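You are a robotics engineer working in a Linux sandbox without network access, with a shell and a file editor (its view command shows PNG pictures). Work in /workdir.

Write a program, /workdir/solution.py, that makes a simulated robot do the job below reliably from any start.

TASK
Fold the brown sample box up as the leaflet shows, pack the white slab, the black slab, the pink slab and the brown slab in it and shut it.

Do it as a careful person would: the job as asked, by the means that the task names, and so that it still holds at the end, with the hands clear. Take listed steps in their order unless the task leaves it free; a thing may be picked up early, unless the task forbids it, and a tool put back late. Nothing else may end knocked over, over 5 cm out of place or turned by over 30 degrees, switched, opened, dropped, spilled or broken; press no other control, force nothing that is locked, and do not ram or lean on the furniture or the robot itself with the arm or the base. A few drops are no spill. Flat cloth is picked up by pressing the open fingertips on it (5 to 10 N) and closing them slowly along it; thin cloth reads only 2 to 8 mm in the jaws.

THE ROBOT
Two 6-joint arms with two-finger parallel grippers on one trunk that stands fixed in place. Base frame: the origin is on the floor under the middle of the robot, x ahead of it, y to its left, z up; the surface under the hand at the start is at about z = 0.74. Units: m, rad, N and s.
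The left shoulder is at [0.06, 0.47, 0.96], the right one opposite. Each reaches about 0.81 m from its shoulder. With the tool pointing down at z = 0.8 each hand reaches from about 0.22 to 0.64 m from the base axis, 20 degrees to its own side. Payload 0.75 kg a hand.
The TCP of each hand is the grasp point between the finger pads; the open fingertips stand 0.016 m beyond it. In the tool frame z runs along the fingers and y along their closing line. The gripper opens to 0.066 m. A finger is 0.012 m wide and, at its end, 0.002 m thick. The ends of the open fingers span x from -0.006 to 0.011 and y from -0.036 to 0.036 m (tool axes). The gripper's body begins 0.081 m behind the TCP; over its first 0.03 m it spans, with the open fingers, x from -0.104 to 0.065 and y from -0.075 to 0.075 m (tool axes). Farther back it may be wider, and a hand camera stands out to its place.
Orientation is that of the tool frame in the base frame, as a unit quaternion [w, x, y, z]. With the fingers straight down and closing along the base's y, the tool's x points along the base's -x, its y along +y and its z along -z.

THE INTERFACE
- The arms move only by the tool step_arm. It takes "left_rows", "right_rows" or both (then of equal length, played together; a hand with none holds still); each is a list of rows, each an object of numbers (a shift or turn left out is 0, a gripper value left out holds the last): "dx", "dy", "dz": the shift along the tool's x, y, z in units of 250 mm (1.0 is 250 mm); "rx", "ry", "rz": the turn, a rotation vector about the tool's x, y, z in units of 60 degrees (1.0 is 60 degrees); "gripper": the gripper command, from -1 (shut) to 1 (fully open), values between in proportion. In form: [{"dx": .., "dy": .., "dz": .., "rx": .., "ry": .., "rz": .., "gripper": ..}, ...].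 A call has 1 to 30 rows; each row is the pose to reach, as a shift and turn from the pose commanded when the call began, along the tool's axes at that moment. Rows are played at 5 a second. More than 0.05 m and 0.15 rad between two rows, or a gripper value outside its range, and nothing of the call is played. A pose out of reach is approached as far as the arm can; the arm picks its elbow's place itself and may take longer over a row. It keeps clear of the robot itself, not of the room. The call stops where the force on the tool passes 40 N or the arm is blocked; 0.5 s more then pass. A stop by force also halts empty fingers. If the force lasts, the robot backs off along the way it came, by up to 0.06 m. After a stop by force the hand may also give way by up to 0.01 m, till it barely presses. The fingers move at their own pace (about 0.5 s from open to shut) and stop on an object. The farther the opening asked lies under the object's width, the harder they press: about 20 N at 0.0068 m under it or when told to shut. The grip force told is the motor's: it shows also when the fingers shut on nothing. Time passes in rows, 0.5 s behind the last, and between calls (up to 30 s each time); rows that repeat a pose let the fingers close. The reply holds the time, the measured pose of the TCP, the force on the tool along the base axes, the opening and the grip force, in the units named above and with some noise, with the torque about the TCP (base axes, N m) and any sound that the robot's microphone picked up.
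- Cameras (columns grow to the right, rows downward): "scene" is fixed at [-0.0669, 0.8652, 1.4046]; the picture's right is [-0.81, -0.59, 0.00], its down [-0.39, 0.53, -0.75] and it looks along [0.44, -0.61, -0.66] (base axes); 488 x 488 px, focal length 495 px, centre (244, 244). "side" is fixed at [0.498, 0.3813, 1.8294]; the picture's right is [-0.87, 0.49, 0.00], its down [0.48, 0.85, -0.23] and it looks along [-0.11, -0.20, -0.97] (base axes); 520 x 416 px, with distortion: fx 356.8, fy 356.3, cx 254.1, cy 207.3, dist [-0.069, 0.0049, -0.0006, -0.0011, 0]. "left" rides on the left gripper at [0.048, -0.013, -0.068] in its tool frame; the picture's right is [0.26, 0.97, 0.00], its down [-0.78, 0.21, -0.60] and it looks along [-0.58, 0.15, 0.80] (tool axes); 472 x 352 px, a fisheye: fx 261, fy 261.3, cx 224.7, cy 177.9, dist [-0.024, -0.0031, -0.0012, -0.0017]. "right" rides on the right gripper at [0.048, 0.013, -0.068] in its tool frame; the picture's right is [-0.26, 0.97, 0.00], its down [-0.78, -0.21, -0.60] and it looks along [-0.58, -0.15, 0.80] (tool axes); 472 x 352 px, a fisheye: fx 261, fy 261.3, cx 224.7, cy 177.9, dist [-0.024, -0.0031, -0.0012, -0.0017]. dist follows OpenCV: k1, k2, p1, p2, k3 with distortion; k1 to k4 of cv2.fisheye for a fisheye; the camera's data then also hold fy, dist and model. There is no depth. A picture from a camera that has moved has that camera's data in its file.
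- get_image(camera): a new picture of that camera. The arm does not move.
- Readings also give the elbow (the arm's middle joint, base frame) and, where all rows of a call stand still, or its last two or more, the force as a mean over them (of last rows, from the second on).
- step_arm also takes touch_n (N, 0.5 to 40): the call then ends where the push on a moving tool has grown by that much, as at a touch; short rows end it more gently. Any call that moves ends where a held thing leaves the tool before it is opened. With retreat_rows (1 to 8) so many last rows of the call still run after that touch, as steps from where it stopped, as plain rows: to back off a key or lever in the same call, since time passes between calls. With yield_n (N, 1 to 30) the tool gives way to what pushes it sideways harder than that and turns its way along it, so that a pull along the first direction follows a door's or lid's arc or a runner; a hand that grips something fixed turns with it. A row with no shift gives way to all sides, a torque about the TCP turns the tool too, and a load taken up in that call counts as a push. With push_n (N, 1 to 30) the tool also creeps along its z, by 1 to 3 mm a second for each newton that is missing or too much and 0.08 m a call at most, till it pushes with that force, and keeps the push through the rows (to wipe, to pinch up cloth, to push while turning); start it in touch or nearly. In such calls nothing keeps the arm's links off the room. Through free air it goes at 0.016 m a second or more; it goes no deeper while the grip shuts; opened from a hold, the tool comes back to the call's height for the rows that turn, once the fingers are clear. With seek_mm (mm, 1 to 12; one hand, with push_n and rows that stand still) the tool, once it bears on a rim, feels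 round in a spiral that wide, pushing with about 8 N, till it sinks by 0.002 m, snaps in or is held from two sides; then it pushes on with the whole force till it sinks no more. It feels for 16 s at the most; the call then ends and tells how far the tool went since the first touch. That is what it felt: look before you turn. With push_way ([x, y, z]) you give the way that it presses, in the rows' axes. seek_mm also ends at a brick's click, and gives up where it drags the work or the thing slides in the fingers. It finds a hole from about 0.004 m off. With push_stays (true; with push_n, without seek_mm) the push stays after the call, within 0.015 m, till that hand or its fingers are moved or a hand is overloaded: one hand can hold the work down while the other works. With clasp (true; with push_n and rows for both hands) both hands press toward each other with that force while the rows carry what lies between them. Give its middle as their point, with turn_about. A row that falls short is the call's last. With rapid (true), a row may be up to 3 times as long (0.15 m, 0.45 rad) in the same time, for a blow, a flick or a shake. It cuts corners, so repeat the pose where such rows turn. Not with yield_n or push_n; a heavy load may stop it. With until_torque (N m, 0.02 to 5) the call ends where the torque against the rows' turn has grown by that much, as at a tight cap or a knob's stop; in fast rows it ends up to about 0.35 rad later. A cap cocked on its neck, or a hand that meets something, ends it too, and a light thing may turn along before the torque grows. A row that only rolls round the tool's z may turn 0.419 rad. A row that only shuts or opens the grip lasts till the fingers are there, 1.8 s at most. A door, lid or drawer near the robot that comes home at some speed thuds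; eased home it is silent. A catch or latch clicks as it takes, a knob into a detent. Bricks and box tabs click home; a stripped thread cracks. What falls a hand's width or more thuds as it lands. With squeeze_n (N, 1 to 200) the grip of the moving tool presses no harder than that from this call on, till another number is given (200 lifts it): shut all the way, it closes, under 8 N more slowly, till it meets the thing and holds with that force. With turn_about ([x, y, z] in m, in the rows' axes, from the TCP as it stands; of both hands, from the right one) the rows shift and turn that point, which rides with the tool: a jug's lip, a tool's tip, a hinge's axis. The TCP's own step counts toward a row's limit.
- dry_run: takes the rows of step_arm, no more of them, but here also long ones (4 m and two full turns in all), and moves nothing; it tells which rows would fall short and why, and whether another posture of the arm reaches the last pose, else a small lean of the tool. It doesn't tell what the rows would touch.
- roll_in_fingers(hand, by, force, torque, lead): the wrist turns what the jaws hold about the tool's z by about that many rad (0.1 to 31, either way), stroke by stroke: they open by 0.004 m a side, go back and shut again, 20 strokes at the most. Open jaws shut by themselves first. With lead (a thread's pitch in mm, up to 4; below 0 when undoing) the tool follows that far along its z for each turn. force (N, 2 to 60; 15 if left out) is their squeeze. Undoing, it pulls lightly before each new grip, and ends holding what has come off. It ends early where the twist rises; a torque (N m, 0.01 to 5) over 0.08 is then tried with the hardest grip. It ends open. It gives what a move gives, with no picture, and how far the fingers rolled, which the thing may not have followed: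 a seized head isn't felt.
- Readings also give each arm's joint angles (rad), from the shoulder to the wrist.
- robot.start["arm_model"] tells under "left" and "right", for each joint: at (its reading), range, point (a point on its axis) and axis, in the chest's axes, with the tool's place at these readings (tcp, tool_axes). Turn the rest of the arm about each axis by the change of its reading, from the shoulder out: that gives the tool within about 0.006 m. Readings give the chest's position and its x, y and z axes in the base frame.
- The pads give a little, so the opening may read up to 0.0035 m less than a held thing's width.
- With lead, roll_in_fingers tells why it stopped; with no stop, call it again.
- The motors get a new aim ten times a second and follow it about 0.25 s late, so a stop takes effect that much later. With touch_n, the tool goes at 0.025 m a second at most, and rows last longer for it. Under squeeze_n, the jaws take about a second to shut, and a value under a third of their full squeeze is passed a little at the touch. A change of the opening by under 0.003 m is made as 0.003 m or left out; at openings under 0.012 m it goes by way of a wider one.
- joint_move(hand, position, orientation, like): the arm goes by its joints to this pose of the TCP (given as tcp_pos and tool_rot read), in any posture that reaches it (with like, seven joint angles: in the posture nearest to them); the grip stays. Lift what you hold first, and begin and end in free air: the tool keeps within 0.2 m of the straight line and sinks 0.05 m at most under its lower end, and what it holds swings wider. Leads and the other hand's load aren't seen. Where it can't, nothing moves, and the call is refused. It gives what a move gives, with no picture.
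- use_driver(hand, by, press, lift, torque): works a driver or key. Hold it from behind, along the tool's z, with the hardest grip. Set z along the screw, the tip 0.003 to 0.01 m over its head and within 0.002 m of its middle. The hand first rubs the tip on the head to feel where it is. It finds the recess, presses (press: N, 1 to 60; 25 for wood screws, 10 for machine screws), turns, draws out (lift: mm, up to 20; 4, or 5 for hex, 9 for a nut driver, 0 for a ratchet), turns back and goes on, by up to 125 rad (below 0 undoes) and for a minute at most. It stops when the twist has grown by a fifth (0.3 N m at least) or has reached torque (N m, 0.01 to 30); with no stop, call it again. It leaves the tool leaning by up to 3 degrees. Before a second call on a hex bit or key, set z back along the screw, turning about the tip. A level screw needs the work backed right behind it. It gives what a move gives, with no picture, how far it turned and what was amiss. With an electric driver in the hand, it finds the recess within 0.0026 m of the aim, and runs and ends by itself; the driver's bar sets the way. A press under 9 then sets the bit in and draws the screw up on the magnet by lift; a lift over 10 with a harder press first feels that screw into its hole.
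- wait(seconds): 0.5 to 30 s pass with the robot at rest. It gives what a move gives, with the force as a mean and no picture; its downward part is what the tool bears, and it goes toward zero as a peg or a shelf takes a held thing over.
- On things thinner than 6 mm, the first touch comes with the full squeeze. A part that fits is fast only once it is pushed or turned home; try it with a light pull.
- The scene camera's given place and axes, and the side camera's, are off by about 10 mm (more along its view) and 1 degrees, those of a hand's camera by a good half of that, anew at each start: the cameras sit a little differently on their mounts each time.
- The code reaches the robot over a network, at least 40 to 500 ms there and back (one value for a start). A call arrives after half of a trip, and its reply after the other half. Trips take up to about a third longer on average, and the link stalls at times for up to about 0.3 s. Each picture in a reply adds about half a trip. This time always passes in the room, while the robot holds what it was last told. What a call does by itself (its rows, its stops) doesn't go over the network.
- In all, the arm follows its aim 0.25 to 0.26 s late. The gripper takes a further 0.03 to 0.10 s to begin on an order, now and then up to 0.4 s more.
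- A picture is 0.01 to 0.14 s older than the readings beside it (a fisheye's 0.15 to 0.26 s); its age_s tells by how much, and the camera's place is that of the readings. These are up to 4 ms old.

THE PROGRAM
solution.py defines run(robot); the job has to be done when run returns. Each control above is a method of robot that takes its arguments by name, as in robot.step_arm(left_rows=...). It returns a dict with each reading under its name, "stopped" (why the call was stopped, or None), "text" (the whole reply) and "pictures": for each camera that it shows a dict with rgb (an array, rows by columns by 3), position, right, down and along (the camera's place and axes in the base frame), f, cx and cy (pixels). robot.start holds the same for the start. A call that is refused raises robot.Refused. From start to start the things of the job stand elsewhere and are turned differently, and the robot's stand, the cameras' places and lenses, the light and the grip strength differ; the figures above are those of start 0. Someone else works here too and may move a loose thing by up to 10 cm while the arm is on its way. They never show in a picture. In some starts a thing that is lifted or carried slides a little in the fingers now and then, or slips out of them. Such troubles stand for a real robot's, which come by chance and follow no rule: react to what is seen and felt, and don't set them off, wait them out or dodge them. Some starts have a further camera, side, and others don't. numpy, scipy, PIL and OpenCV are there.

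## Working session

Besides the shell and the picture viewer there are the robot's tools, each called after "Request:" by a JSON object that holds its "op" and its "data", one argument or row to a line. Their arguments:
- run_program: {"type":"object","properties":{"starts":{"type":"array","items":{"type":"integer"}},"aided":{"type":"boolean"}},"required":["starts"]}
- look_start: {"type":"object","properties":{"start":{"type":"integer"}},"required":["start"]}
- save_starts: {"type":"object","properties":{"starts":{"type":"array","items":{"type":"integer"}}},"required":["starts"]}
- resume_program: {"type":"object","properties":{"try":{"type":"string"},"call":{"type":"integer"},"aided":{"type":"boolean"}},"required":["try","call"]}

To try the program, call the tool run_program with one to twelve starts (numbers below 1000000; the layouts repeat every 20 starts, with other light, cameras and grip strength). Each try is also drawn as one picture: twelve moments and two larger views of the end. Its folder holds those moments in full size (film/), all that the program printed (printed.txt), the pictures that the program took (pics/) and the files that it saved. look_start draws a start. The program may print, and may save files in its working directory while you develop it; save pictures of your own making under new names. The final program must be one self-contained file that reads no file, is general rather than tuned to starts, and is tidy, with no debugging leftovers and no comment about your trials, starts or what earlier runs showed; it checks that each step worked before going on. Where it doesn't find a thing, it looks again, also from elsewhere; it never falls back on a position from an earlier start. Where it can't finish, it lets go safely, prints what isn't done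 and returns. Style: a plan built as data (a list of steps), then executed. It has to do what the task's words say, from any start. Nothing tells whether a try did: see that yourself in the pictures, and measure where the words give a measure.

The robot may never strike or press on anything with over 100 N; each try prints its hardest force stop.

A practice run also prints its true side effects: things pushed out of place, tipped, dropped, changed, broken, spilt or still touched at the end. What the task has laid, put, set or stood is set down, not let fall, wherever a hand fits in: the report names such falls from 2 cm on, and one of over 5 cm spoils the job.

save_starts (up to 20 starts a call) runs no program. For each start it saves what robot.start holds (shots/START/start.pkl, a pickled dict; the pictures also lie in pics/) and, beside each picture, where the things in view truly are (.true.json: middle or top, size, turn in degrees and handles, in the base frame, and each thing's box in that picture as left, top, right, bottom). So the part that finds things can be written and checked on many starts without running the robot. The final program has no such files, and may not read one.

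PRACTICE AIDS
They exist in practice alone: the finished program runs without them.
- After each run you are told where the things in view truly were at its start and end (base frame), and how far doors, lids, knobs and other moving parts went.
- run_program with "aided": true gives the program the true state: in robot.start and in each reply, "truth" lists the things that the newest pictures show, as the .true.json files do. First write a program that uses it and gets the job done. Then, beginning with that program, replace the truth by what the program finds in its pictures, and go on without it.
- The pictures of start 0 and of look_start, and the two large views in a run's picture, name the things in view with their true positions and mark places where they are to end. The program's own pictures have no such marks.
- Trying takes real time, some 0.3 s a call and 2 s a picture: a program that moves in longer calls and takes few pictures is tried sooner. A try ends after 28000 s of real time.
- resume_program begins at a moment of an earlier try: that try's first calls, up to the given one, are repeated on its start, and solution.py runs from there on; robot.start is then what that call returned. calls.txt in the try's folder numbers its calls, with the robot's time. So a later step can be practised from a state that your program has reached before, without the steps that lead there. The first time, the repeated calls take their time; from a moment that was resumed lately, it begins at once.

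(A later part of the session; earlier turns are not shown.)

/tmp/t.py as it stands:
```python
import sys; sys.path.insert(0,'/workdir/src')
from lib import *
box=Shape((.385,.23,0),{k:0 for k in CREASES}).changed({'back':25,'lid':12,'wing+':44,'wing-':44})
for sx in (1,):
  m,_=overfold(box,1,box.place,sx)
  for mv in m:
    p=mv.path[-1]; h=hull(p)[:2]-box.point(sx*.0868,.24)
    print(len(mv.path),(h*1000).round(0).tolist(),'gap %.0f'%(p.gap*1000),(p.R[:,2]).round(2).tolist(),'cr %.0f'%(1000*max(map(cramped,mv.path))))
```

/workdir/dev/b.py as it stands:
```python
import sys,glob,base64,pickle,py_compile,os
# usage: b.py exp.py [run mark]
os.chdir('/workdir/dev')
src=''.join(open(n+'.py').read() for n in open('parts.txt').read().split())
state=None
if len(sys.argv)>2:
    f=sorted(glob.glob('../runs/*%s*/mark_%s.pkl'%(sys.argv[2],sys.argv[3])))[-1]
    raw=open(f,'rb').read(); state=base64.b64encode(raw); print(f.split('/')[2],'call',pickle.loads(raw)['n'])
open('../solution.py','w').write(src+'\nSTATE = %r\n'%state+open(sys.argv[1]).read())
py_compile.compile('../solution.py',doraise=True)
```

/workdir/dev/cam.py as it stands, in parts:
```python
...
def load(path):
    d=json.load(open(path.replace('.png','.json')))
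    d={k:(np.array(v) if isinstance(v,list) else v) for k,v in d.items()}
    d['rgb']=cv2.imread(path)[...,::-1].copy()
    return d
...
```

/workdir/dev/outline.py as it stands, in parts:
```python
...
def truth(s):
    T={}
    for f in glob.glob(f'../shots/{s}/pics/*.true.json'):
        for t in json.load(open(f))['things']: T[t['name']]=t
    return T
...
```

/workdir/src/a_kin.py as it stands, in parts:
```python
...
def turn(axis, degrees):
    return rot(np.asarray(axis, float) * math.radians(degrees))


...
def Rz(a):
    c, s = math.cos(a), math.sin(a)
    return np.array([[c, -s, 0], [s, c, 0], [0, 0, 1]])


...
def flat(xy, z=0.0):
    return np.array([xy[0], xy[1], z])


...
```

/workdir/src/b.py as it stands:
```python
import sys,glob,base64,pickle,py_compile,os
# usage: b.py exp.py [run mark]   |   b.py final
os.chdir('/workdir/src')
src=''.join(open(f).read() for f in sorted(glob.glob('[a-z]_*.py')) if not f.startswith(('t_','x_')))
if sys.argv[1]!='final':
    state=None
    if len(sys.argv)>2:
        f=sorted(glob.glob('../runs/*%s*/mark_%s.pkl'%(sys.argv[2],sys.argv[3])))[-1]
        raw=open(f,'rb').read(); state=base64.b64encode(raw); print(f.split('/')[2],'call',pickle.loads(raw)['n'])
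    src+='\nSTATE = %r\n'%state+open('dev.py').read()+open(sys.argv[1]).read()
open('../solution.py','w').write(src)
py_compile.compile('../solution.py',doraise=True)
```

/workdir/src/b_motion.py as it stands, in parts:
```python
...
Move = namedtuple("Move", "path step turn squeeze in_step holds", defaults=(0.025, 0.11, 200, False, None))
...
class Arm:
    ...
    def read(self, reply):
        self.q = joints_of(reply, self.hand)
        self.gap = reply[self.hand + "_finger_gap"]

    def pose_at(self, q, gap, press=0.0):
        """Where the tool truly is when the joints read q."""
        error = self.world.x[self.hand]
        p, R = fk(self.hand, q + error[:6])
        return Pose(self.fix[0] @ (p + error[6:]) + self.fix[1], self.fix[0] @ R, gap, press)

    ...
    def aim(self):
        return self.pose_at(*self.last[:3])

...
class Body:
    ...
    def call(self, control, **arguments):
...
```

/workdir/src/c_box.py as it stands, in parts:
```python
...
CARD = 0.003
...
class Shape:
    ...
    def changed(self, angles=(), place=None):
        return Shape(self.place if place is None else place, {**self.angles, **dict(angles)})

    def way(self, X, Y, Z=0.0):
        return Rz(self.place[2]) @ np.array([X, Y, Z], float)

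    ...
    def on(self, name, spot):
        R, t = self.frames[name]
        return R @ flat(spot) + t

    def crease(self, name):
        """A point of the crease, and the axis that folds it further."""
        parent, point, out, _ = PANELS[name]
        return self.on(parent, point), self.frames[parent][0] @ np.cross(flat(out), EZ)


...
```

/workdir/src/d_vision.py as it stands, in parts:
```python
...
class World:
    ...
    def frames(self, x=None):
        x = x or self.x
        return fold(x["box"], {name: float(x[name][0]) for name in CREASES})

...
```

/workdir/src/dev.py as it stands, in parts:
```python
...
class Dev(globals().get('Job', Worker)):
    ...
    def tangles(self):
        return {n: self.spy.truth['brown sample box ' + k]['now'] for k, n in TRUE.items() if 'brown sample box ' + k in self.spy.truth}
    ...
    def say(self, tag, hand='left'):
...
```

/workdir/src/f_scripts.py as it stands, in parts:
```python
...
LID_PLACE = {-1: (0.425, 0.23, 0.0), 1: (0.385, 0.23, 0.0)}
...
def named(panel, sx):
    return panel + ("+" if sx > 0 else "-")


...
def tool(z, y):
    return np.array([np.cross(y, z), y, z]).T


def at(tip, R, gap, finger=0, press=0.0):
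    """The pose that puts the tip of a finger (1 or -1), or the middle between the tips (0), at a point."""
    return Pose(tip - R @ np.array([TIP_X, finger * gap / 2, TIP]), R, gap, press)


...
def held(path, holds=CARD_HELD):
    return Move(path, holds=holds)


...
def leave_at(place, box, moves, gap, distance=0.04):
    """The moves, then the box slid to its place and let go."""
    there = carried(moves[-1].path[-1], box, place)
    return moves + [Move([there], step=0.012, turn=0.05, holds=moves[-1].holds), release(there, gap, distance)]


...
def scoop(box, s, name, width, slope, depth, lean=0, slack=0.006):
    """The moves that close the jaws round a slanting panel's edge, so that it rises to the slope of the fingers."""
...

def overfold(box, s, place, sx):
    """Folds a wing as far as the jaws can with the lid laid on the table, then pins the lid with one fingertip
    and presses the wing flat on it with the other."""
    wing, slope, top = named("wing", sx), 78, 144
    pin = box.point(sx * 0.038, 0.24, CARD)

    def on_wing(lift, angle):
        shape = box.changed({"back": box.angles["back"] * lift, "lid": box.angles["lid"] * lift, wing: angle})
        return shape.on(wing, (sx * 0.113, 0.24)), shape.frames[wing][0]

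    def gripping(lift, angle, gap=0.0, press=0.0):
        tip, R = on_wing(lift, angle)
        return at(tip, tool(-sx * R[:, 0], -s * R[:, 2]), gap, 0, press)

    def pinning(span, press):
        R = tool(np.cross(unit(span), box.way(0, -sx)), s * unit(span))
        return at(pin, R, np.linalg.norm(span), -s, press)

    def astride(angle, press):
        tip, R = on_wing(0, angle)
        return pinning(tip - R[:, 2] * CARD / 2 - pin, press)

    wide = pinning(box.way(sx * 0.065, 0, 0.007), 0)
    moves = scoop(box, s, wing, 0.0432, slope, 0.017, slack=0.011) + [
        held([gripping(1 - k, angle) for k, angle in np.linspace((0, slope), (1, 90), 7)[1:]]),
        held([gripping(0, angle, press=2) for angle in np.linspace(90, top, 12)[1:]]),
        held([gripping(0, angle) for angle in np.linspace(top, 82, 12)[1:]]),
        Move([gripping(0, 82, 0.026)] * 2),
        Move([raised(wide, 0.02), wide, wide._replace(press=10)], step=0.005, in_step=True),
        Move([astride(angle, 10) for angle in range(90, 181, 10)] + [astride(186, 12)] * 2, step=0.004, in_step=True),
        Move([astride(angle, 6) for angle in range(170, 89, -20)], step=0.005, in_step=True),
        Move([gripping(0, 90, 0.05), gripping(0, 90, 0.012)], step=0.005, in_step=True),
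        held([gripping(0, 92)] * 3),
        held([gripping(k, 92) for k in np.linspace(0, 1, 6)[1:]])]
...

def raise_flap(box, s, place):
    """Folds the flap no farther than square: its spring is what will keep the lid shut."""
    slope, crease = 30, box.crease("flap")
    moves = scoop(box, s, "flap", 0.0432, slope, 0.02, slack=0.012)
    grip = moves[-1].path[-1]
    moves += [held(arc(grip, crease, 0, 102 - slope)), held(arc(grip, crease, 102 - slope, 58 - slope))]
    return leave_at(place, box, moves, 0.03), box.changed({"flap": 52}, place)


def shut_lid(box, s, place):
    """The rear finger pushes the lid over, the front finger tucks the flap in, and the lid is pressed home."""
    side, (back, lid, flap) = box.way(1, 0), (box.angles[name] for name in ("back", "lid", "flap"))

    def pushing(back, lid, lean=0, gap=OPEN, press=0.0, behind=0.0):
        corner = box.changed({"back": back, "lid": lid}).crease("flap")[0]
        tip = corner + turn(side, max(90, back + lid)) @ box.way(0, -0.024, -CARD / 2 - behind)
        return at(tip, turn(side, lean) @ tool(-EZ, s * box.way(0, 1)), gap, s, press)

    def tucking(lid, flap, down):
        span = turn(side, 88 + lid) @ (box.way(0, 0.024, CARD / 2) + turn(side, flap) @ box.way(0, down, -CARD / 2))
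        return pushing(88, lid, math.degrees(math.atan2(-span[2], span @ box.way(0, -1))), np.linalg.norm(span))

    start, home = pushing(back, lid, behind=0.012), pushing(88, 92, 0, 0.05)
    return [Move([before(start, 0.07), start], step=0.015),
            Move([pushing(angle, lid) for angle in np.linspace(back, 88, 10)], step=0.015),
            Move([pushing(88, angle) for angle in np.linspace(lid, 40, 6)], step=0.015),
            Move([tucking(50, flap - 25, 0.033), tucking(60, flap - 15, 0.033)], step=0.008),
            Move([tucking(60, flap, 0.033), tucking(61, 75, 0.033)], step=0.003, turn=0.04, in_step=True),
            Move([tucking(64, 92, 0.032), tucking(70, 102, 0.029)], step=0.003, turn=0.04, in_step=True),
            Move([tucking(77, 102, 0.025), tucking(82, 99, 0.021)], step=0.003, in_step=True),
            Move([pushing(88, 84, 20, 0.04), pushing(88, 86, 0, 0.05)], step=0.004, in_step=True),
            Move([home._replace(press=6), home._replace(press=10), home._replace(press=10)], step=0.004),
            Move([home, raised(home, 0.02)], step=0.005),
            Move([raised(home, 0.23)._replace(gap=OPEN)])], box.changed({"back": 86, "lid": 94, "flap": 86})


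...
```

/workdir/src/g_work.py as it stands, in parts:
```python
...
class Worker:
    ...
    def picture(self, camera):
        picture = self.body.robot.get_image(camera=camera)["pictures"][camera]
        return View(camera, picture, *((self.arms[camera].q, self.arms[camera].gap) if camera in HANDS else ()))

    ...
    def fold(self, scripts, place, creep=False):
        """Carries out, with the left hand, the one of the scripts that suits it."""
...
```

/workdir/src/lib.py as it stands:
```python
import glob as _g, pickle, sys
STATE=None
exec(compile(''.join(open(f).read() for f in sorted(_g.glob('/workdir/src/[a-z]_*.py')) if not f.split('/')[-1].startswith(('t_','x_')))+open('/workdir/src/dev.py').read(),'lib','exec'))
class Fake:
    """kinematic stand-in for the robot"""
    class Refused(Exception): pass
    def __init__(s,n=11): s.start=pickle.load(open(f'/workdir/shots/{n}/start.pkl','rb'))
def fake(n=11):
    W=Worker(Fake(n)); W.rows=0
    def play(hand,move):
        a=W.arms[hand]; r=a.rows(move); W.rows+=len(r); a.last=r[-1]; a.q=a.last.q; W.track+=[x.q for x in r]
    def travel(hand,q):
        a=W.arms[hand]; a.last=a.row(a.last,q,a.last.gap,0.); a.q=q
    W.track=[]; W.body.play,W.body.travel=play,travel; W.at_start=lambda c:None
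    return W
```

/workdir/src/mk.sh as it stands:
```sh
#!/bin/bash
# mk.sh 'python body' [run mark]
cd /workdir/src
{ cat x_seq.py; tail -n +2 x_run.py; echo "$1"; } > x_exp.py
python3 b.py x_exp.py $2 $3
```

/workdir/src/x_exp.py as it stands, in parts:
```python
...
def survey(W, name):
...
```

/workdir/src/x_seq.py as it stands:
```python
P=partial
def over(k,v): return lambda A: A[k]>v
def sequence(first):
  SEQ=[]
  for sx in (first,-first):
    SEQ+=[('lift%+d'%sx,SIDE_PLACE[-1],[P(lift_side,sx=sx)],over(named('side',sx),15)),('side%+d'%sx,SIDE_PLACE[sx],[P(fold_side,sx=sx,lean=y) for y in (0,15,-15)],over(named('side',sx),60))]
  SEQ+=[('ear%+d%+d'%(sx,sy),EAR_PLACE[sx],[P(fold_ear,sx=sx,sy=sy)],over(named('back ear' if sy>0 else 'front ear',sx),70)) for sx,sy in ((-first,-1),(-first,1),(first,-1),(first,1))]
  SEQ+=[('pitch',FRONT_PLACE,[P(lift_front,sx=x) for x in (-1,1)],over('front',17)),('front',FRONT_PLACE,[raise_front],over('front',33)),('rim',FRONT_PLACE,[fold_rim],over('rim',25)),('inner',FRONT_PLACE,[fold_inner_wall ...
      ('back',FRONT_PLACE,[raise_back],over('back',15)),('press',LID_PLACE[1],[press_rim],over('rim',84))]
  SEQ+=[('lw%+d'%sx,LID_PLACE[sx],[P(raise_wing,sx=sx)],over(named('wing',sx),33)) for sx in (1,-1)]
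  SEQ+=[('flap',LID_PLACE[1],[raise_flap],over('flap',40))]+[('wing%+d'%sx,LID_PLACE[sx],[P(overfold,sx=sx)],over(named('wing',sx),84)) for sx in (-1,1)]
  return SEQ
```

```bash
cd /workdir && tail -22 runs/038_start11/printed.txt | cut -c1-200; python3 - <<'E'
import json,glob
f=glob.glob('/workdir/shots/11/pics/*scene.true.json')[0]
for t in json.load(open(f))['things']:
    if 'box' in t['name'] and ('lid' in t['name'] or 'inner' in t['name'] or t['name']=='brown sample box'): print(t)
E
```

```text
   way {'goal': array([0.4, 0.3, 0. , 0.7]), 'clear': 0.805, 's': 1, 'lean': 0, 'roll': 0}
   see black score 0.39 q1.00 [-2.7 -5.4 -1.  -3.9]
   way {'goal': array([0.3, 0.1, 0. , 0.7]), 'clear': 0.781, 's': 1, 'lean': 10, 'roll': 0}
   see pink score 0.83 q1.00 [-3.5 -1.6 -0.1  2.5]
   way {'goal': array([0.4, 0.2, 0. , 0.7]), 'clear': 0.805, 's': 1, 'lean': 0, 'roll': 0}
   see pink score 0.80 q1.00 [-2.4 -2.4 -0.5 -0.8]
   way {'goal': array([0.3, 0.1, 0. , 0.7]), 'clear': 0.781, 's': 1, 'lean': 10, 'roll': -7}
   see brown score 0.43 q1.00 [-7.2 -4.   0.2  0.7]
   way {'goal': array([0.4, 0.2, 0. , 0.7]), 'clear': 0.805, 's': 1, 'lean': 0, 'roll': 0}
   see brown score 0.52 q1.00 [ 0.2 -3.1 -0.8 -1.3]
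packed q0.90 d[-0.2  0.9 -0.2] | box 390,223 y0 
whi 423,269,753 y0 t0 bla 351,270,753 y1 t0 pin 424,190,753 y1 t0 bro 354,191,753 y1 t0
  . e[-1  0  0] F[ 2 -1  7] g66.0 | box 390,223 y0 
  . e[-1  0  0] F[-11   8  -4] g66.0 | box 390,223 y0 BE-=89 BE+=89 B=77 L=25 
  . e[0 0 0] F[-10  12   2] g66.0 | box 390,223 y0 L=65 
  . e[-1  0 -7] F[ 14 -21   0] g36.2 | box 390,223 y0 L=76 FL=105 
  . e[-1  1 -7] F[ 14 -21  -5] g31.4 | box 390,223 y0 L=84 
  . e[ 0  1 -5] F[ 12 -12  -4] g50.2 | box 390,223 y0 FL=95 
  . e[-2  3 -6] F[ 2  0 10] g50.2 | box 390,223 y0 L=92 
  . e[-2  3 -6] F[ 6 -6 22] g50.2 | box 390,223 y0 
  . e[ 0  0 -4] F[ 0  0 -8] g50.2 | box 390,223 y0 L=81 
shut q0.81 d[-1.1  0.3 -0.4] | box 494,335 y-66 L=54 
{'name': 'brown sample box', 'centre': [0.375, 0.269, 0.741], 'size': [0.183, 0.193, 0.003], 'yaw': 1.0, 'tilt': 0, 'foot_top_z': [0.74, 0.743], 'box': [211, 207, 337, 290]}
{'name': 'brown sample box inner wall', 'centre': [0.379, 0.09, 0.741], 'handles': [[0.38, 0.072, 0.741]], 'moves': 'turns', 'axis': [-1.0, -0.03, 0.0], 'pivot': [0.379, 0.115, 0.741], 'now': 0.0, 'shut_open': [90.0, 0.0], 'box': [269, 182, 352, 216]}
```

```bash
cd /workdir/src && python3 - <<'E'
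s=open('f_scripts.py').read()
a=s.index('            Move([pushing(88, angle) for angle in np.linspace(lid, 40, 6)]'); b=s.index('            Move([pushing(88, 84, 20, 0.04)')
s=s[:a]+'''            Move([pushing(88, angle) for angle in np.linspace(lid, 72, 12)], step=0.015),
            Move([tucking(72, flap - 10, 0.031)], step=0.005),
            Move([tucking(72, flap, 0.031), tucking(72, 75, 0.031)], step=0.003, turn=0.04, in_step=True),
            Move([tucking(73, 102, 0.031)], step=0.003, turn=0.04, in_step=True),
            Move([tucking(78, 102, 0.028)], step=0.003, turn=0.04, in_step=True),
            Move([tucking(82, 99, 0.021)], step=0.003, in_step=True),
'''+s[b:]
s=s.replace("0, -0.024, -CARD / 2 - behind","0, -0.020, -CARD / 2 - behind").replace("box.way(0, 0.024, CARD / 2)","box.way(0, 0.020, CARD / 2)")
open('f_scripts.py','w').write(s)
E
cat > body_close.txt <<'E'
HEADINGS=(-135,-45,45,135); VERBOSE=()
def lidsay(W,tag='',hand='left'):
    W.picture('scene'); T=W.spy.truth; b=T['brown sample box']; l=T['brown sample box lid']; a=W.arms['left']
    Y=lambda p:(Rz(-math.radians(b['yaw']))@(np.array(p)-b['centre']))[1:]*1000
    h,c=Y(l['pivot']),Y(l['centre']); f=T['brown sample box lid flap']
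    print('box %d,%d y%d B%.0f L%.0f tot%.0f FL%.0f W%.0f,%.0f'%(b['centre'][0]*1000,b['centre'][1]*1000,b['yaw'],math.degrees(math.atan2(h[1],h[0]-96.5)),l['now'],math.degrees(math.atan2(*(c-h)[::-1])),f['now'],T['brown sample box left lid wing']['now'],T['brown sample box right lid wing']['now']),
          'e%s F%s g%.0f'%(((a.pose_at(a.q, 0).p - a.aim.p) * 1000).round().astype(int), np.round(W.body.reply['left_wrist_force']).astype(int), a.gap * 1000),W.spy.heard); W.spy.heard=''
def closing(W):
    W.at_start=lambda c:None; W.verbose=True; W.say=partial(lidsay,W)
    W.fold([shut_lid],None); W.verbose=False
    for k in range(2):
        W.body.call("wait",seconds=15); W.picture('left'); W.say()
E
./mk.sh "$(cat body_close.txt)
def run(robot): closing(Dev(robot))" 044 springy
```

```text
044_start11 call 689
```

Request:
{"op": "resume_program", "data": {
  "try": "044_start11",
  "call": 689,
  "aided": true
}}

```text
start 11: the program ran to its end; ended at 1449 s after 32 calls; force stops 0; side effects: none; picture: runs/045_start11/film.png
truly, at the start (base frame, m): brown sample box middle [0.375, 0.269, 0.741], turned 1.0 degrees; white slab middle [0.456, -0.212, 0.759], turned 10.0 degrees; brown sample box inside top [0.375, 0.271, 0.743], turned 1.0 degrees; black slab middle [0.545, -0.199, 0.759], turned 5.0 degrees; pink slab middle [0.441, -0.108, 0.759], turned 7.0 degrees; brown slab middle [0.53, -0.095, 0.759], turned 12.0 degrees; sample job board middle [0.493, -0.154, 0.744], turned 8.0 degrees; brown sample box inner wall middle [0.379, 0.09, 0.741], turned to 0.0 degrees (shut 90.0, open 0.0); brown sample box front wall middle [0.378, 0.147, 0.741], turned to -0.0 degrees (shut 90.0, open 0.0); brown sample box left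 side middle [0.257, 0.266, 0.741], turned to 0.0 degrees (shut 90.0, open 0.0); brown sample box wall top middle [0.378, 0.118, 0.741], turned to -0.0 degrees (shut 90.0, open 0.0); brown sample box left front ear middle [0.261, 0.144, 0.741], turned to -0.0 degrees (shut 90.0, open 0.0); brown sample box right side middle [0.492, 0.272, 0.741], turned to 0.0 degrees (shut 90.0, open 0.0); brown sample box right front ear middle [0.495, 0.15, 0.741], turned to -0.0 degrees (shut 90.0, open 0.0); brown sample box back wall middle [0.371, 0.391, 0.741], turned to -0.0 degrees (shut 90.0, open 0.0); brown sample box left back ear middle [0.255, 0.388, 0.741], turned to 0.0 degrees (shut 90.0, open 0.0)
truly, at the end (base frame, m): brown sample box middle [0.391, 0.214, 0.741], turned 1.0 degrees; white slab middle [0.424, 0.26, 0.753], turned 1.0 degrees; brown sample box inside top [0.391, 0.215, 0.743], turned 1.0 degrees; black slab middle [0.352, 0.261, 0.753], turned 2.0 degrees; pink slab middle [0.426, 0.182, 0.753], turned 1.0 degrees; brown slab middle [0.356, 0.181, 0.753], turned 2.0 degrees; brown sample box wall top middle [0.393, 0.12, 0.793], turned to 88.9 degrees (shut 90.0, open 0.0); brown sample box lid middle [0.391, 0.221, 0.789], turned to 94.4 degrees (shut 90.0, open 0.0); brown sample box inner wall middle [0.393, 0.124, 0.768], turned to 90.3 degrees (shut 90.0, open 0.0); brown sample box front wall middle [0.393, 0.117, 0.767], turned to 89.4 degrees (shut 90.0, open 0.0); brown sample box lid flap middle [0.393, 0.128, 0.765], turned to 85.4 degrees (shut 90.0, open 0.0); brown sample box right lid wing middle [0.477, 0.22, 0.769], turned to 92.3 degrees (shut 90.0, open 0.0); brown sample box right side middle [0.483, 0.215, 0.767], turned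 to 89.6 degrees (shut 90.0, open 0.0); brown sample box left lid wing middle [0.305, 0.216, 0.769], turned to 91.4 degrees (shut 90.0, open 0.0); brown sample box left side middle [0.3, 0.212, 0.767], turned to 89.6 degrees (shut 90.0, open 0.0); brown sample box back wall middle [0.389, 0.311, 0.767], turned to 87.7 degrees (shut 90.0, open 0.0)
truly, parts that move: brown sample box inner wall turns from 90 (shut) to 0 (open) degrees: 0 at the start, 0 to 90.3 on the way, 90.3 at the end; brown sample box front wall turns from 90 (shut) to 0 (open) degrees: -0 at the start, -0 to 89.4 on the way, 89.4 at the end; brown sample box left side turns from 90 (shut) to 0 (open) degrees: 0 at the start, 0 to 89.6 on the way, 89.6 at the end; brown sample box wall top turns from 90 (shut) to 0 (open) degrees: -0 at the start, -0 to 89 on the way, 88.9 at the end; brown sample box left front ear turns from 90 (shut) to 0 (open) degrees: -0 at the start, -0 to -0 on the way, -0 at the end; brown sample box right side turns from 90 (shut) to 0 (open) degrees: 0 at the start, 0 to 89.6 on the way, 89.6 at the end; brown sample box right front ear turns from 90 (shut) to 0 (open) degrees: -0 at the start, -0 to 89.6 on the way, 89.6 at the end; brown sample box back wall turns from 90 (shut) to 0 (open) degrees: -0 at the start, -0 to 87.7 on the way, 87.7 at the end
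box 391,221 y1 B27 L11 tot37 FL49 W91,92 e[0 1 0] F[2 1 6] g66 
box 391,221 y1 B77 L26 tot103 FL49 W91,92 e[-1  1 -2] F[-11   8  -4] g66 
box 391,221 y1 B91 L70 tot160 FL49 W91,92 e[ 1  1 -2] F[-10  12   2] g66 
box 391,221 y1 B91 L70 tot160 FL49 W91,92 e[ 0  0 -2] F[-10  10   1] g49 
box 391,221 y1 B87 L76 tot162 FL72 W91,92 e[ 0 -1 -3] F[-13  16   1] g43 
box 391,221 y1 B86 L77 tot162 FL102 W91,92 e[-1 -1 -4] F[-13  20   3] g35 
box 391,221 y1 B86 L81 tot167 FL101 W91,92 e[-1 -1 -3] F[-8 11  3] g33 
box 391,222 y0 B87 L86 tot173 FL100 W91,92 e[-3  0 -9] F[ 15 -24  -6] g29 
box 391,214 y1 B87 L89 tot176 FL90 W91,92 e[-1  3 -7] F[ 12 -14  -5] g51 
box 391,214 y1 B88 L94 tot-178 FL85 W91,92 e[-2  3 -6] F[ 2 -3 19] g51 
box 391,214 y1 B88 L94 tot-178 FL85 W91,92 e[-1  2 -7] F[-1  2 -8] g51 
box 391,214 y1 B88 L94 tot-178 FL85 W91,92 e[ 1 -1 -9] F[-11  10  -8] g64 
box 391,214 y1 B88 L94 tot-178 FL85 W91,92 e[ 1 -1 -5] F[-4  3 -2] g64 
box 391,214 y1 B88 L94 tot-178 FL85 W91,92 e[ 1 -2 -5] F[-2  1  1] g64
```

View /workdir/runs/045_start11/film.png

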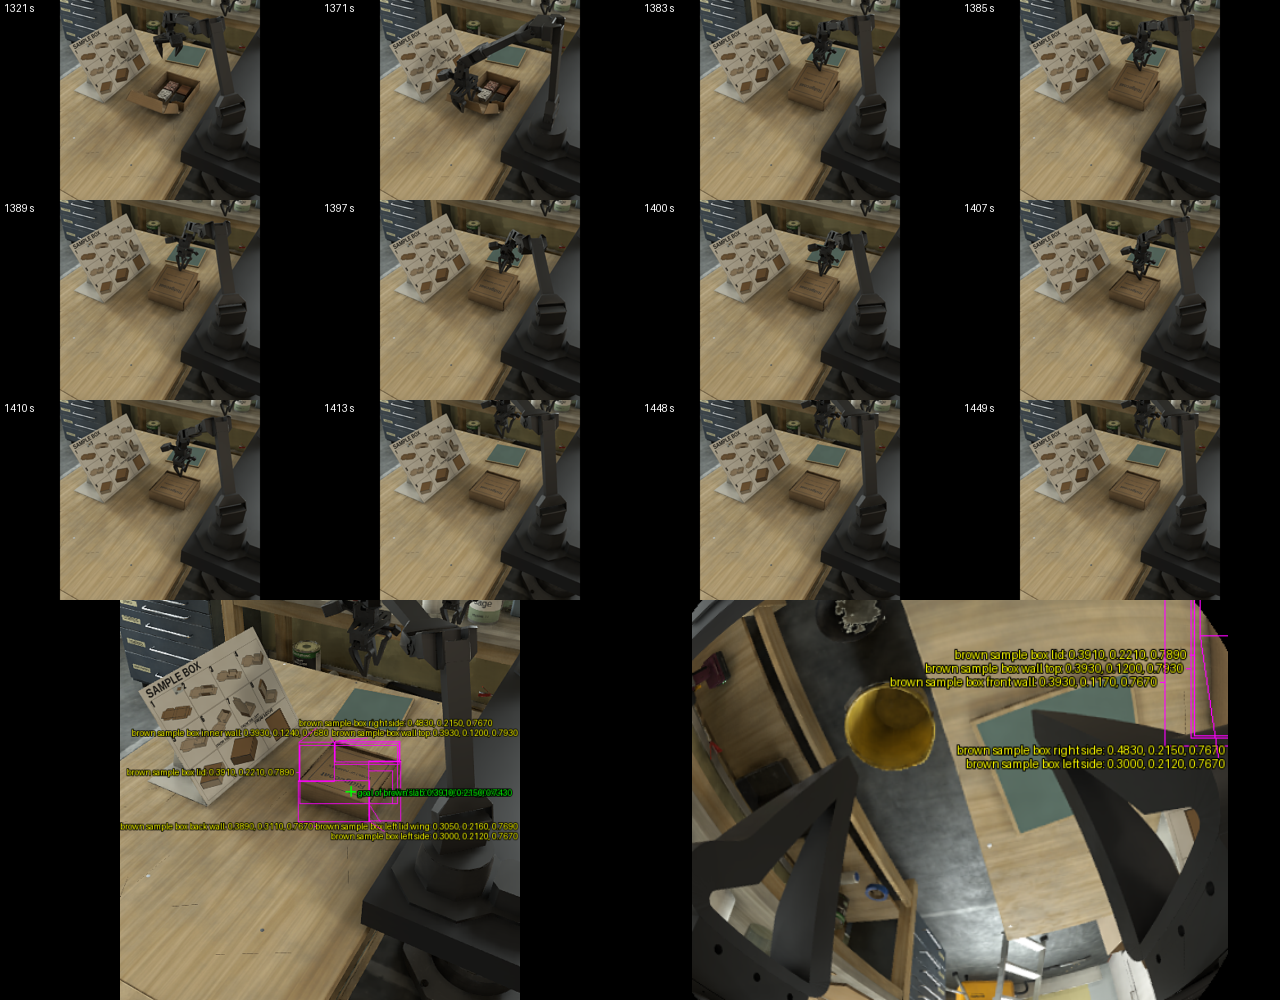

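```bash
cd /workdir/src && python3 - <<'E'
s=open('f_scripts.py').read()
a=s.index('def overfold('); b=s.index('def raise_flap(')
new='''def overfold(box, s, place, sx):
    """Lays the lid on the table and folds a wing as far as the jaws can. Then, under a light squeeze, the hand rises
    upright: the wing pries the jaws open and stays held, while the outer fingertip presses it flat."""
    wing, slope, depth, top = named("wing", sx), 78, 0.017, 138

    def pose(lift, angle, hand, press=0.0, gap=None):
        shape = box.changed({"back": box.angles["back"] * lift, "lid": box.angles["lid"] * lift, wing: angle})
        R, slant = shape.frames[wing][0], math.radians(angle - hand)
        tip = shape.on(wing, (sx * (0.130 - depth), 0.24)) - R[:, 2] * CARD / 2
        R = turn(shape.crease(wing)[1], hand - angle) @ tool(-sx * R[:, 0], -s * R[:, 2])
        return at(tip, R, gap or depth * math.sin(slant) + CARD * math.cos(slant), s, press)._replace(gap=gap or 0.0)

    prying = [pose(0, *key) for key in ((144, 134, 3), (150, 126, 4), (156, 112, 5), (164, 98, 6), (180, 88, 10))]
    moves = scoop(box, s, wing, 0.0432, slope, depth, slack=0.011) + [
        held([pose(1 - k, angle, angle) for k, angle in np.linspace((0, slope), (1, 90), 7)[1:]]),
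        held([pose(0, angle, angle, 2) for angle in np.linspace(90, top, 11)[1:]])] + [
        Move([p], step=0.003, turn=0.06, squeeze=6) for p in prying] + [
        Move(prying[-1:] * 2, squeeze=6),
        Move([pose(0, 165, 92, 5, 0.028)] * 2),
        Move([pose(0, angle, 92, press, 0.028) for angle, press in ((145, 4), (125, 2), (105, 1))], step=0.006),
        held([pose(0, 92, 92)] * 3),
        held([pose(k, 92, 92) for k in np.linspace(0, 1, 6)[1:]])]
    return leave_at(place, box, moves, 0.03), box.changed({wing: 91}, place)


'''
open('f_scripts.py','w').write(s[:a]+new+s[b:])
E
python3 /tmp/t.py;python3 t_dry.py | tail -2;  ./mk.sh 'HEADINGS=(-135,45); VERBOSE=("wing+1",)
def run(robot):
    W=Dev(robot); W.at_start=lambda c:None; W.verbose=True; W.fold([partial(overfold,sx=1)],LID_PLACE[1])' 040 wing-1
```

```text
2 [[0.0, -35.0, 94.0], [42.0, -30.0, 87.0]] gap 37 [-0.21, 0.59, -0.78] cr 0
8 [[3.0, -39.0, 100.0], [8.0, -39.0, 99.0]] gap 0 [-0.21, 0.59, -0.78] cr 0
6 [[-3.0, 0.0, 28.0], [3.0, 0.0, 28.0]] gap 0 [-0.0, 0.0, -1.0] cr 0
10 [[-21.0, 0.0, 17.0], [-17.0, 0.0, 21.0]] gap 0 [0.74, 0.0, -0.67] cr 0
1 [[-25.0, 0.0, 14.0], [-20.0, 0.0, 18.0]] gap 0 [0.69, 0.0, -0.72] cr 0
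1 [[-28.0, 0.0, 11.0], [-23.0, 0.0, 15.0]] gap 0 [0.59, 0.0, -0.81] cr 0
1 [[-33.0, 0.0, 10.0], [-27.0, 0.0, 12.0]] gap 0 [0.37, 0.0, -0.93] cr 0
1 [[-36.0, 0.0, 9.0], [-30.0, 0.0, 9.0]] gap 0 [0.14, 0.0, -0.99] cr 0
1 [[-38.0, 0.0, 3.0], [-32.0, 0.0, 3.0]] gap 0 [-0.03, 0.0, -1.0] cr 0
2 [[-38.0, 0.0, 3.0], [-32.0, 0.0, 3.0]] gap 0 [-0.03, 0.0, -1.0] cr 0
2 [[-56.0, 0.0, 9.0], [-22.0, 0.0, 10.0]] gap 28 [0.03, 0.0, -1.0] cr 0
3 [[-36.0, 0.0, 26.0], [-2.0, 0.0, 27.0]] gap 28 [0.03, 0.0, -1.0] cr 0
3 [[-4.0, 0.0, 28.0], [2.0, 0.0, 28.0]] gap 0 [0.03, 0.0, -1.0] cr 0
5 [[-4.0, -39.0, 100.0], [2.0, -39.0, 100.0]] gap 0 [0.03, 0.6, -0.8] cr 0
1 [[-4.0, -39.0, 100.0], [2.0, -39.0, 100.0]] gap 0 [0.03, 0.6, -0.8] cr 0
3 [[-20.0, -63.0, 131.0], [16.0, -64.0, 132.0]] gap 30 [0.03, 0.6, -0.8] cr 0
wing-1 [(1, 'c0.3 cr0@0 as0@6 lee23 q4 27 q3 0..42'), (0, 'c0.4 cr0@0 as0@6 lee23 q4 27 q3 0..42')]
wing+1 [(0, 'c1.0 cr0@0 as0@7 lee31 q4 0 q3 -1..26'), (1, 'c1.0 cr0@0 as0@7 lee32 q4 0 q3 0..26')]
040_start11 call 490
```

Request:
{"op": "resume_program", "data": {
  "try": "040_start11",
  "call": 490,
  "aided": true
}}

```text
start 11: the program ran to its end; ended at 1017 s after 18 calls; force stops 0; side effects: none; picture: runs/046_start11/film.png
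truly, at the start (base frame, m): brown sample box middle [0.375, 0.269, 0.741], turned 1.0 degrees; white slab middle [0.456, -0.212, 0.759], turned 10.0 degrees; brown sample box inside top [0.375, 0.271, 0.743], turned 1.0 degrees; black slab middle [0.545, -0.199, 0.759], turned 5.0 degrees; pink slab middle [0.441, -0.108, 0.759], turned 7.0 degrees; brown slab middle [0.53, -0.095, 0.759], turned 12.0 degrees; sample job board middle [0.493, -0.154, 0.744], turned 8.0 degrees; brown sample box inner wall middle [0.379, 0.09, 0.741], turned to 0.0 degrees (shut 90.0, open 0.0); brown sample box front wall middle [0.378, 0.147, 0.741], turned to -0.0 degrees (shut 90.0, open 0.0); brown sample box left side middle [0.257, 0.266, 0.741], turned to 0.0 degrees (shut 90.0, open 0.0); brown sample box wall top middle [0.378, 0.118, 0.741], turned to -0.0 degrees (shut 90.0, open 0.0); brown sample box left front ear middle [0.261, 0.144, 0.741], turned to -0.0 degrees (shut 90.0, open 0.0); brown sample box right side middle [0.492, 0.272, 0.741], turned to 0.0 degrees (shut 90.0, open 0.0); brown sample box right front ear middle [0.495, 0.15, 0.741], turned to -0.0 degrees (shut 90.0, open 0.0); brown sample box back wall middle [0.371, 0.391, 0.741], turned to -0.0 degrees (shut 90.0, open 0.0); brown sample box left back ear middle [0.255, 0.388, 0.741], turned to 0.0 degrees (shut 90.0, open 0.0)
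truly, at the end (base frame, m): brown sample box middle [0.387, 0.225, 0.741], turned 0.0 degrees; white slab middle [0.456, -0.212, 0.759], turned 10.0 degrees; brown sample box inside top [0.387, 0.227, 0.743], turned 0.0 degrees; black slab middle [0.545, -0.199, 0.759], turned 5.0 degrees; pink slab middle [0.441, -0.108, 0.759], turned 7.0 degrees; brown slab middle [0.53, -0.095, 0.759], turned 12.0 degrees; brown sample box right lid wing middle [0.48, 0.428, 0.84], turned to 72.9 degrees (shut 90.0, open 0.0); brown sample box lid middle [0.387, 0.438, 0.823], turned to 11.3 degrees (shut 90.0, open 0.0); brown sample box right back ear middle [0.45, 0.322, 0.767], turned to 83.2 degrees (shut 90.0, open 0.0); brown sample box lid flap middle [0.387, 0.509, 0.902], turned to 49.4 degrees (shut 90.0, open 0.0); brown sample box back wall middle [0.387, 0.344, 0.754], turned to 27.9 degrees (shut 90.0, open 0.0); brown sample box left lid wing middle [0.3, 0.428, 0.841], turned to 91.5 degrees (shut 90.0, open 0.0); brown sample box left back ear middle [0.323, 0.322, 0.767], turned to 83.2 degrees (shut 90.0, open 0.0); brown sample box right side middle [0.479, 0.225, 0.767], turned to 89.0 degrees (shut 90.0, open 0.0); brown sample box left side middle [0.295, 0.225, 0.767], turned to 89.1 degrees (shut 90.0, open 0.0); brown sample box right front ear middle [0.449, 0.132, 0.767], turned to 89.6 degrees (shut 90.0, open 0.0)
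truly, parts that move: brown sample box inner wall turns from 90 (shut) to 0 (open) degrees: 0 at the start, 0 to 0 on the way, 0 at the end; brown sample box front wall turns from 90 (shut) to 0 (open) degrees: -0 at the start, -0 to -0 on the way, -0 at the end; brown sample box left side turns from 90 (shut) to 0 (open) degrees: 0 at the start, 0 to 89.1 on the way, 89.1 at the end; brown sample box wall top turns from 90 (shut) to 0 (open) degrees: -0 at the start, -0 to 89 on the way, 89 at the end; brown sample box left front ear turns from 90 (shut) to 0 (open) degrees: -0 at the start, -0 to -0 on the way, -0 at the end; brown sample box right side turns from 90 (shut) to 0 (open) degrees: 0 at the start, 0 to 89.1 on the way, 89 at the end; brown sample box right front ear turns from 90 (shut) to 0 (open) degrees: -0 at the start, -0 to 89.6 on the way, 89.6 at the end; brown sample box back wall turns from 90 (shut) to 0 (open) degrees: -0 at the start, -0 to 29.1 on the way, 27.9 at the end
  . e[ 0  1 -3] F[12 -4 -1] g36.8 | box 392,225 y1 S-=89 S+=89 FE-=90 FE+=90 BE-=83 BE+=83 F=89 R=89 I=90 B=25 L=12 FL=50 W-=92 W+=44 
  . e[ 0  2 -5] F[18 -6 -4] g2.0 | box 390,219 y0 t3 B=21 W+=73 
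  . e[-1  0 -4] F[ 6 -1  2] g2.0 | box 391,234 y2 t26 L=4 W+=88 
  . e[ 0 -1 -2] F[5 2 6] g2.0 | box 389,234 y2 t25 W+=135 
  . e[ 2 -1  1] F[-4 -1 -6] g2.6 | box 390,233 y2 t25 W+=132 
  . e[ 5 -1  5] F[-3 -1 -2] g2.6 | box 389,233 y2 t25 W+=128 
  . e[7 0 8] F[-6  0  7] g3.8 | box 388,232 y3 t25 W+=122 
  . e[10  1  9] F[-5  0 17] g6.8 | box 388,233 y3 t25 W+=117 
  . e[14  1 12] F[-5 -1 22] g10.8 | box 388,233 y3 t25 W+=113 
  . e[13  1 10] F[ 1  0 21] g11.0 | box 388,233 y3 t25 
  . e[-3  1 -6] F[13  2 -8] g28.2 | box 384,227 y7 t21 W+=84 
  . e[ 1  0 -1] F[-13  -1   4] g28.0 | box 384,223 y7 t14 W+=73 
  . e[ 2  0 -1] F[-14  -1   3] g1.8 | box 393,231 y1 t15 W+=90 
  . e[1 0 0] F[-12   6   2] g1.8 | box 392,225 y0 t2 B=28 L=18 
  . e[ 1  0 -2] F[15 -5 -5] g1.8 | box 388,225 y0 t1 
  . e[ 1 -1 -3] F[ 0  0 -9] g29.8 | box 387,225 y0 L=11 W+=73
```

```bash
cd /workdir/src && python3 - <<'E'
s=open('f_scripts.py').read()
a=s.index('def overfold('); b=s.index('def raise_flap(')
new='''def overfold(box, s, place, sx, depth=0.014, keys=None):
    """Lays the lid on the table and folds a wing as far as the jaws can. Then the jaws open and the hand rises
    upright, while the outer fingertip presses the wing flat."""
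    wing, top = named("wing", sx), 145
    slope = max(78, box.angles[wing])

    def pose(lift, angle, hand, gap=0.0, press=0.0):
        shape = box.changed({"back": box.angles["back"] * lift, "lid": box.angles["lid"] * lift, wing: angle})
        R = shape.frames[wing][0]
        tip = shape.on(wing, (sx * (0.130 - depth), 0.24)) - R[:, 2] * bool(gap) * CARD / 2
        R = turn(shape.crease(wing)[1], hand - angle) @ tool(-sx * R[:, 0], -s * R[:, 2])
        return at(tip, R, gap, s * bool(gap), press)

    moves = scoop(box, s, wing, 0.0432, slope, depth, slack=0.011) + [
        held([pose(1 - k, angle, angle) for k, angle in np.linspace((0, slope), (1, 90), 7)[1:]]),
        held([pose(0, angle, angle, 0.0, 3) for angle in np.linspace(90, top, 12)[1:]])] + [
        Move([pose(0, *key)], step=0.004, in_step=True) for key in keys] + [
        Move([pose(0, 180, 92, 0.028, 12)] * 2, step=0.004),
        Move([pose(0, angle, 92, 0.028, press) for angle, press in ((165, 6), (145, 4), (125, 2), (105, 1))], step=0.006),
        held([pose(0, 92, 92)] * 3),
        held([pose(k, 92, 92) for k in np.linspace(0, 1, 6)[1:]])]
    return leave_at(place, box, moves, 0.03), box.changed({wing: 91}, place)


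'''
open('f_scripts.py','w').write(s[:a]+new+s[b:])
E
cat > body_x.txt <<'E'
HEADINGS=(-135,45); VERBOSE=()
V={'B':((158,141,.012,9),(163,115,.018,9),(170,92,.028,9)),'C':((156,140,.012,5),(160,115,.018,5),(168,92,.028,6))}
def run(robot):
    W=Dev(robot); W.at_start=lambda c:None; say=W.say
    for v,dx,dz in (('B',0,0),('C',0,0),('B',0,3),('C',0,3),('B',3,0),('B',-3,0),('C',3,0),('C',-3,0)):
        out=[]
        def note(tag,hand='left'):
            b=W.spy.truth['brown sample box']; out.append('%.0f(%d,%d)'%(W.tangles()['wing+'],W.body.reply['left_wrist_force'][2],b['centre'][0]*1000-4.2*b['yaw']-385))
        def script(box,s,place):
            m,a=overfold(box,s,place,1,keys=V[v])
            return [mv._replace(path=[p._replace(p=p.p+np.array([dx,0,dz])/1000) for p in mv.path]) for mv in m],a
        W.say=note; W.verbose=True
        try: W.fold([script],LID_PLACE[1])
        except Failed as e: out.append(str(e)[:60])
        print(v,dx,dz,' '.join(out[2:8]+out[-1:])); W.say=lambda *a:None; survey(W,'wing')
E
./mk.sh "$(cat body_x.txt)" 040 wing-1
```

```text
040_start11 call 490
```

Request:
{"op": "resume_program", "data": {
  "try": "040_start11",
  "call": 490,
  "aided": true
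}}

```text
start 11: the program ran to its end; ended at 1364 s after 176 calls; force stops 0; side effects: none; picture: runs/047_start11/film.png
truly, at the start (base frame, m): brown sample box middle [0.375, 0.269, 0.741], turned 1.0 degrees; white slab middle [0.456, -0.212, 0.759], turned 10.0 degrees; brown sample box inside top [0.375, 0.271, 0.743], turned 1.0 degrees; black slab middle [0.545, -0.199, 0.759], turned 5.0 degrees; pink slab middle [0.441, -0.108, 0.759], turned 7.0 degrees; brown slab middle [0.53, -0.095, 0.759], turned 12.0 degrees; sample job board middle [0.493, -0.154, 0.744], turned 8.0 degrees; brown sample box inner wall middle [0.379, 0.09, 0.741], turned to 0.0 degrees (shut 90.0, open 0.0); brown sample box front wall middle [0.378, 0.147, 0.741], turned to -0.0 degrees (shut 90.0, open 0.0); brown sample box left side middle [0.257, 0.266, 0.741], turned to 0.0 degrees (shut 90.0, open 0.0); brown sample box wall top middle [0.378, 0.118, 0.741], turned to -0.0 degrees (shut 90.0, open 0.0); brown sample box left front ear middle [0.261, 0.144, 0.741], turned to -0.0 degrees (shut 90.0, open 0.0); brown sample box right side middle [0.492, 0.272, 0.741], turned to 0.0 degrees (shut 90.0, open 0.0); brown sample box right front ear middle [0.495, 0.15, 0.741], turned to -0.0 degrees (shut 90.0, open 0.0); brown sample box back wall middle [0.371, 0.391, 0.741], turned to -0.0 degrees (shut 90.0, open 0.0); brown sample box left back ear middle [0.255, 0.388, 0.741], turned to 0.0 degrees (shut 90.0, open 0.0)
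truly, at the end (base frame, m): brown sample box middle [0.384, 0.22, 0.741], turned 0.0 degrees; white slab middle [0.456, -0.212, 0.759], turned 10.0 degrees; brown sample box inside top [0.384, 0.222, 0.743], turned 0.0 degrees; black slab middle [0.545, -0.199, 0.759], turned 5.0 degrees; pink slab middle [0.441, -0.108, 0.759], turned 7.0 degrees; brown slab middle [0.53, -0.095, 0.759], turned 12.0 degrees; brown sample box left lid wing middle [0.296, 0.431, 0.832], turned to 91.4 degrees (shut 90.0, open 0.0); brown sample box lid middle [0.383, 0.44, 0.814], turned to 8.0 degrees (shut 90.0, open 0.0); brown sample box lid flap middle [0.382, 0.519, 0.885], turned to 49.2 degrees (shut 90.0, open 0.0); brown sample box left back ear middle [0.32, 0.316, 0.767], turned to 83.4 degrees (shut 90.0, open 0.0); brown sample box right lid wing middle [0.469, 0.432, 0.832], turned to 91.9 degrees (shut 90.0, open 0.0); brown sample box back wall middle [0.383, 0.34, 0.752], turned to 25.2 degrees (shut 90.0, open 0.0); brown sample box right back ear middle [0.447, 0.317, 0.767], turned to 83.2 degrees (shut 90.0, open 0.0); brown sample box left side middle [0.292, 0.22, 0.767], turned to 89.1 degrees (shut 90.0, open 0.0); brown sample box right side middle [0.476, 0.221, 0.767], turned to 89.0 degrees (shut 90.0, open 0.0); brown sample box wall top middle [0.385, 0.127, 0.793], turned to 88.9 degrees (shut 90.0, open 0.0)
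truly, parts that move: brown sample box inner wall turns from 90 (shut) to 0 (open) degrees: 0 at the start, 0 to 90.3 on the way, 90.3 at the end; brown sample box front wall turns from 90 (shut) to 0 (open) degrees: -0 at the start, -0 to -0 on the way, -0 at the end; brown sample box left side turns from 90 (shut) to 0 (open) degrees: 0 at the start, 0 to 89.1 on the way, 89.1 at the end; brown sample box wall top turns from 90 (shut) to 0 (open) degrees: -0 at the start, -0 to 89 on the way, 88.9 at the end; brown sample box left front ear turns from 90 (shut) to 0 (open) degrees: -0 at the start, -0 to -0 on the way, -0 at the end; brown sample box right side turns from 90 (shut) to 0 (open) degrees: 0 at the start, 0 to 89.1 on the way, 89 at the end; brown sample box right front ear turns from 90 (shut) to 0 (open) degrees: -0 at the start, -0 to 89.6 on the way, 89.6 at the end; brown sample box back wall turns from 90 (shut) to 0 (open) degrees: -0 at the start, -0 to 30.9 on the way, 25.2 at the end
B 0 0 87(4,-1) 143(7,-1) 154(1,-1) 158(-3,-6) 170(7,-7) 172(27,-7) 92(-7,2)
C 0 0 88(5,0) 144(9,-3) 152(-6,-3) 153(-6,-3) 163(6,-7) 172(23,-7) 92(-8,0)
B 0 3 89(5,-2) 143(6,-2) 158(-3,-6) 161(-5,-6) 169(7,-7) 172(23,-7) 93(-9,1)
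C 0 3 89(4,-3) 143(6,-3) 150(-8,-2) 151(-7,-6) 155(6,-12) 172(17,-12) 92(-8,0)
B 3 0 89(5,2) 144(8,1) 158(0,1) 161(-4,-4) 172(8,-4) 172(32,-4) 92(-8,2)
B -3 0 89(4,-1) 144(7,0) 157(1,-4) 160(-6,-5) 172(7,-9) 172(23,-9) 92(-8,-2)
C 3 0 89(5,-2) 144(8,-6) 156(-6,-6) 156(-6,-6) 167(6,-10) 172(29,-10) 92(-8,5)
C -3 0 89(5,0) 144(8,-3) 156(-6,-3) 158(-6,-4) 166(7,-8) 172(27,-8) 92(-8,-1)
```

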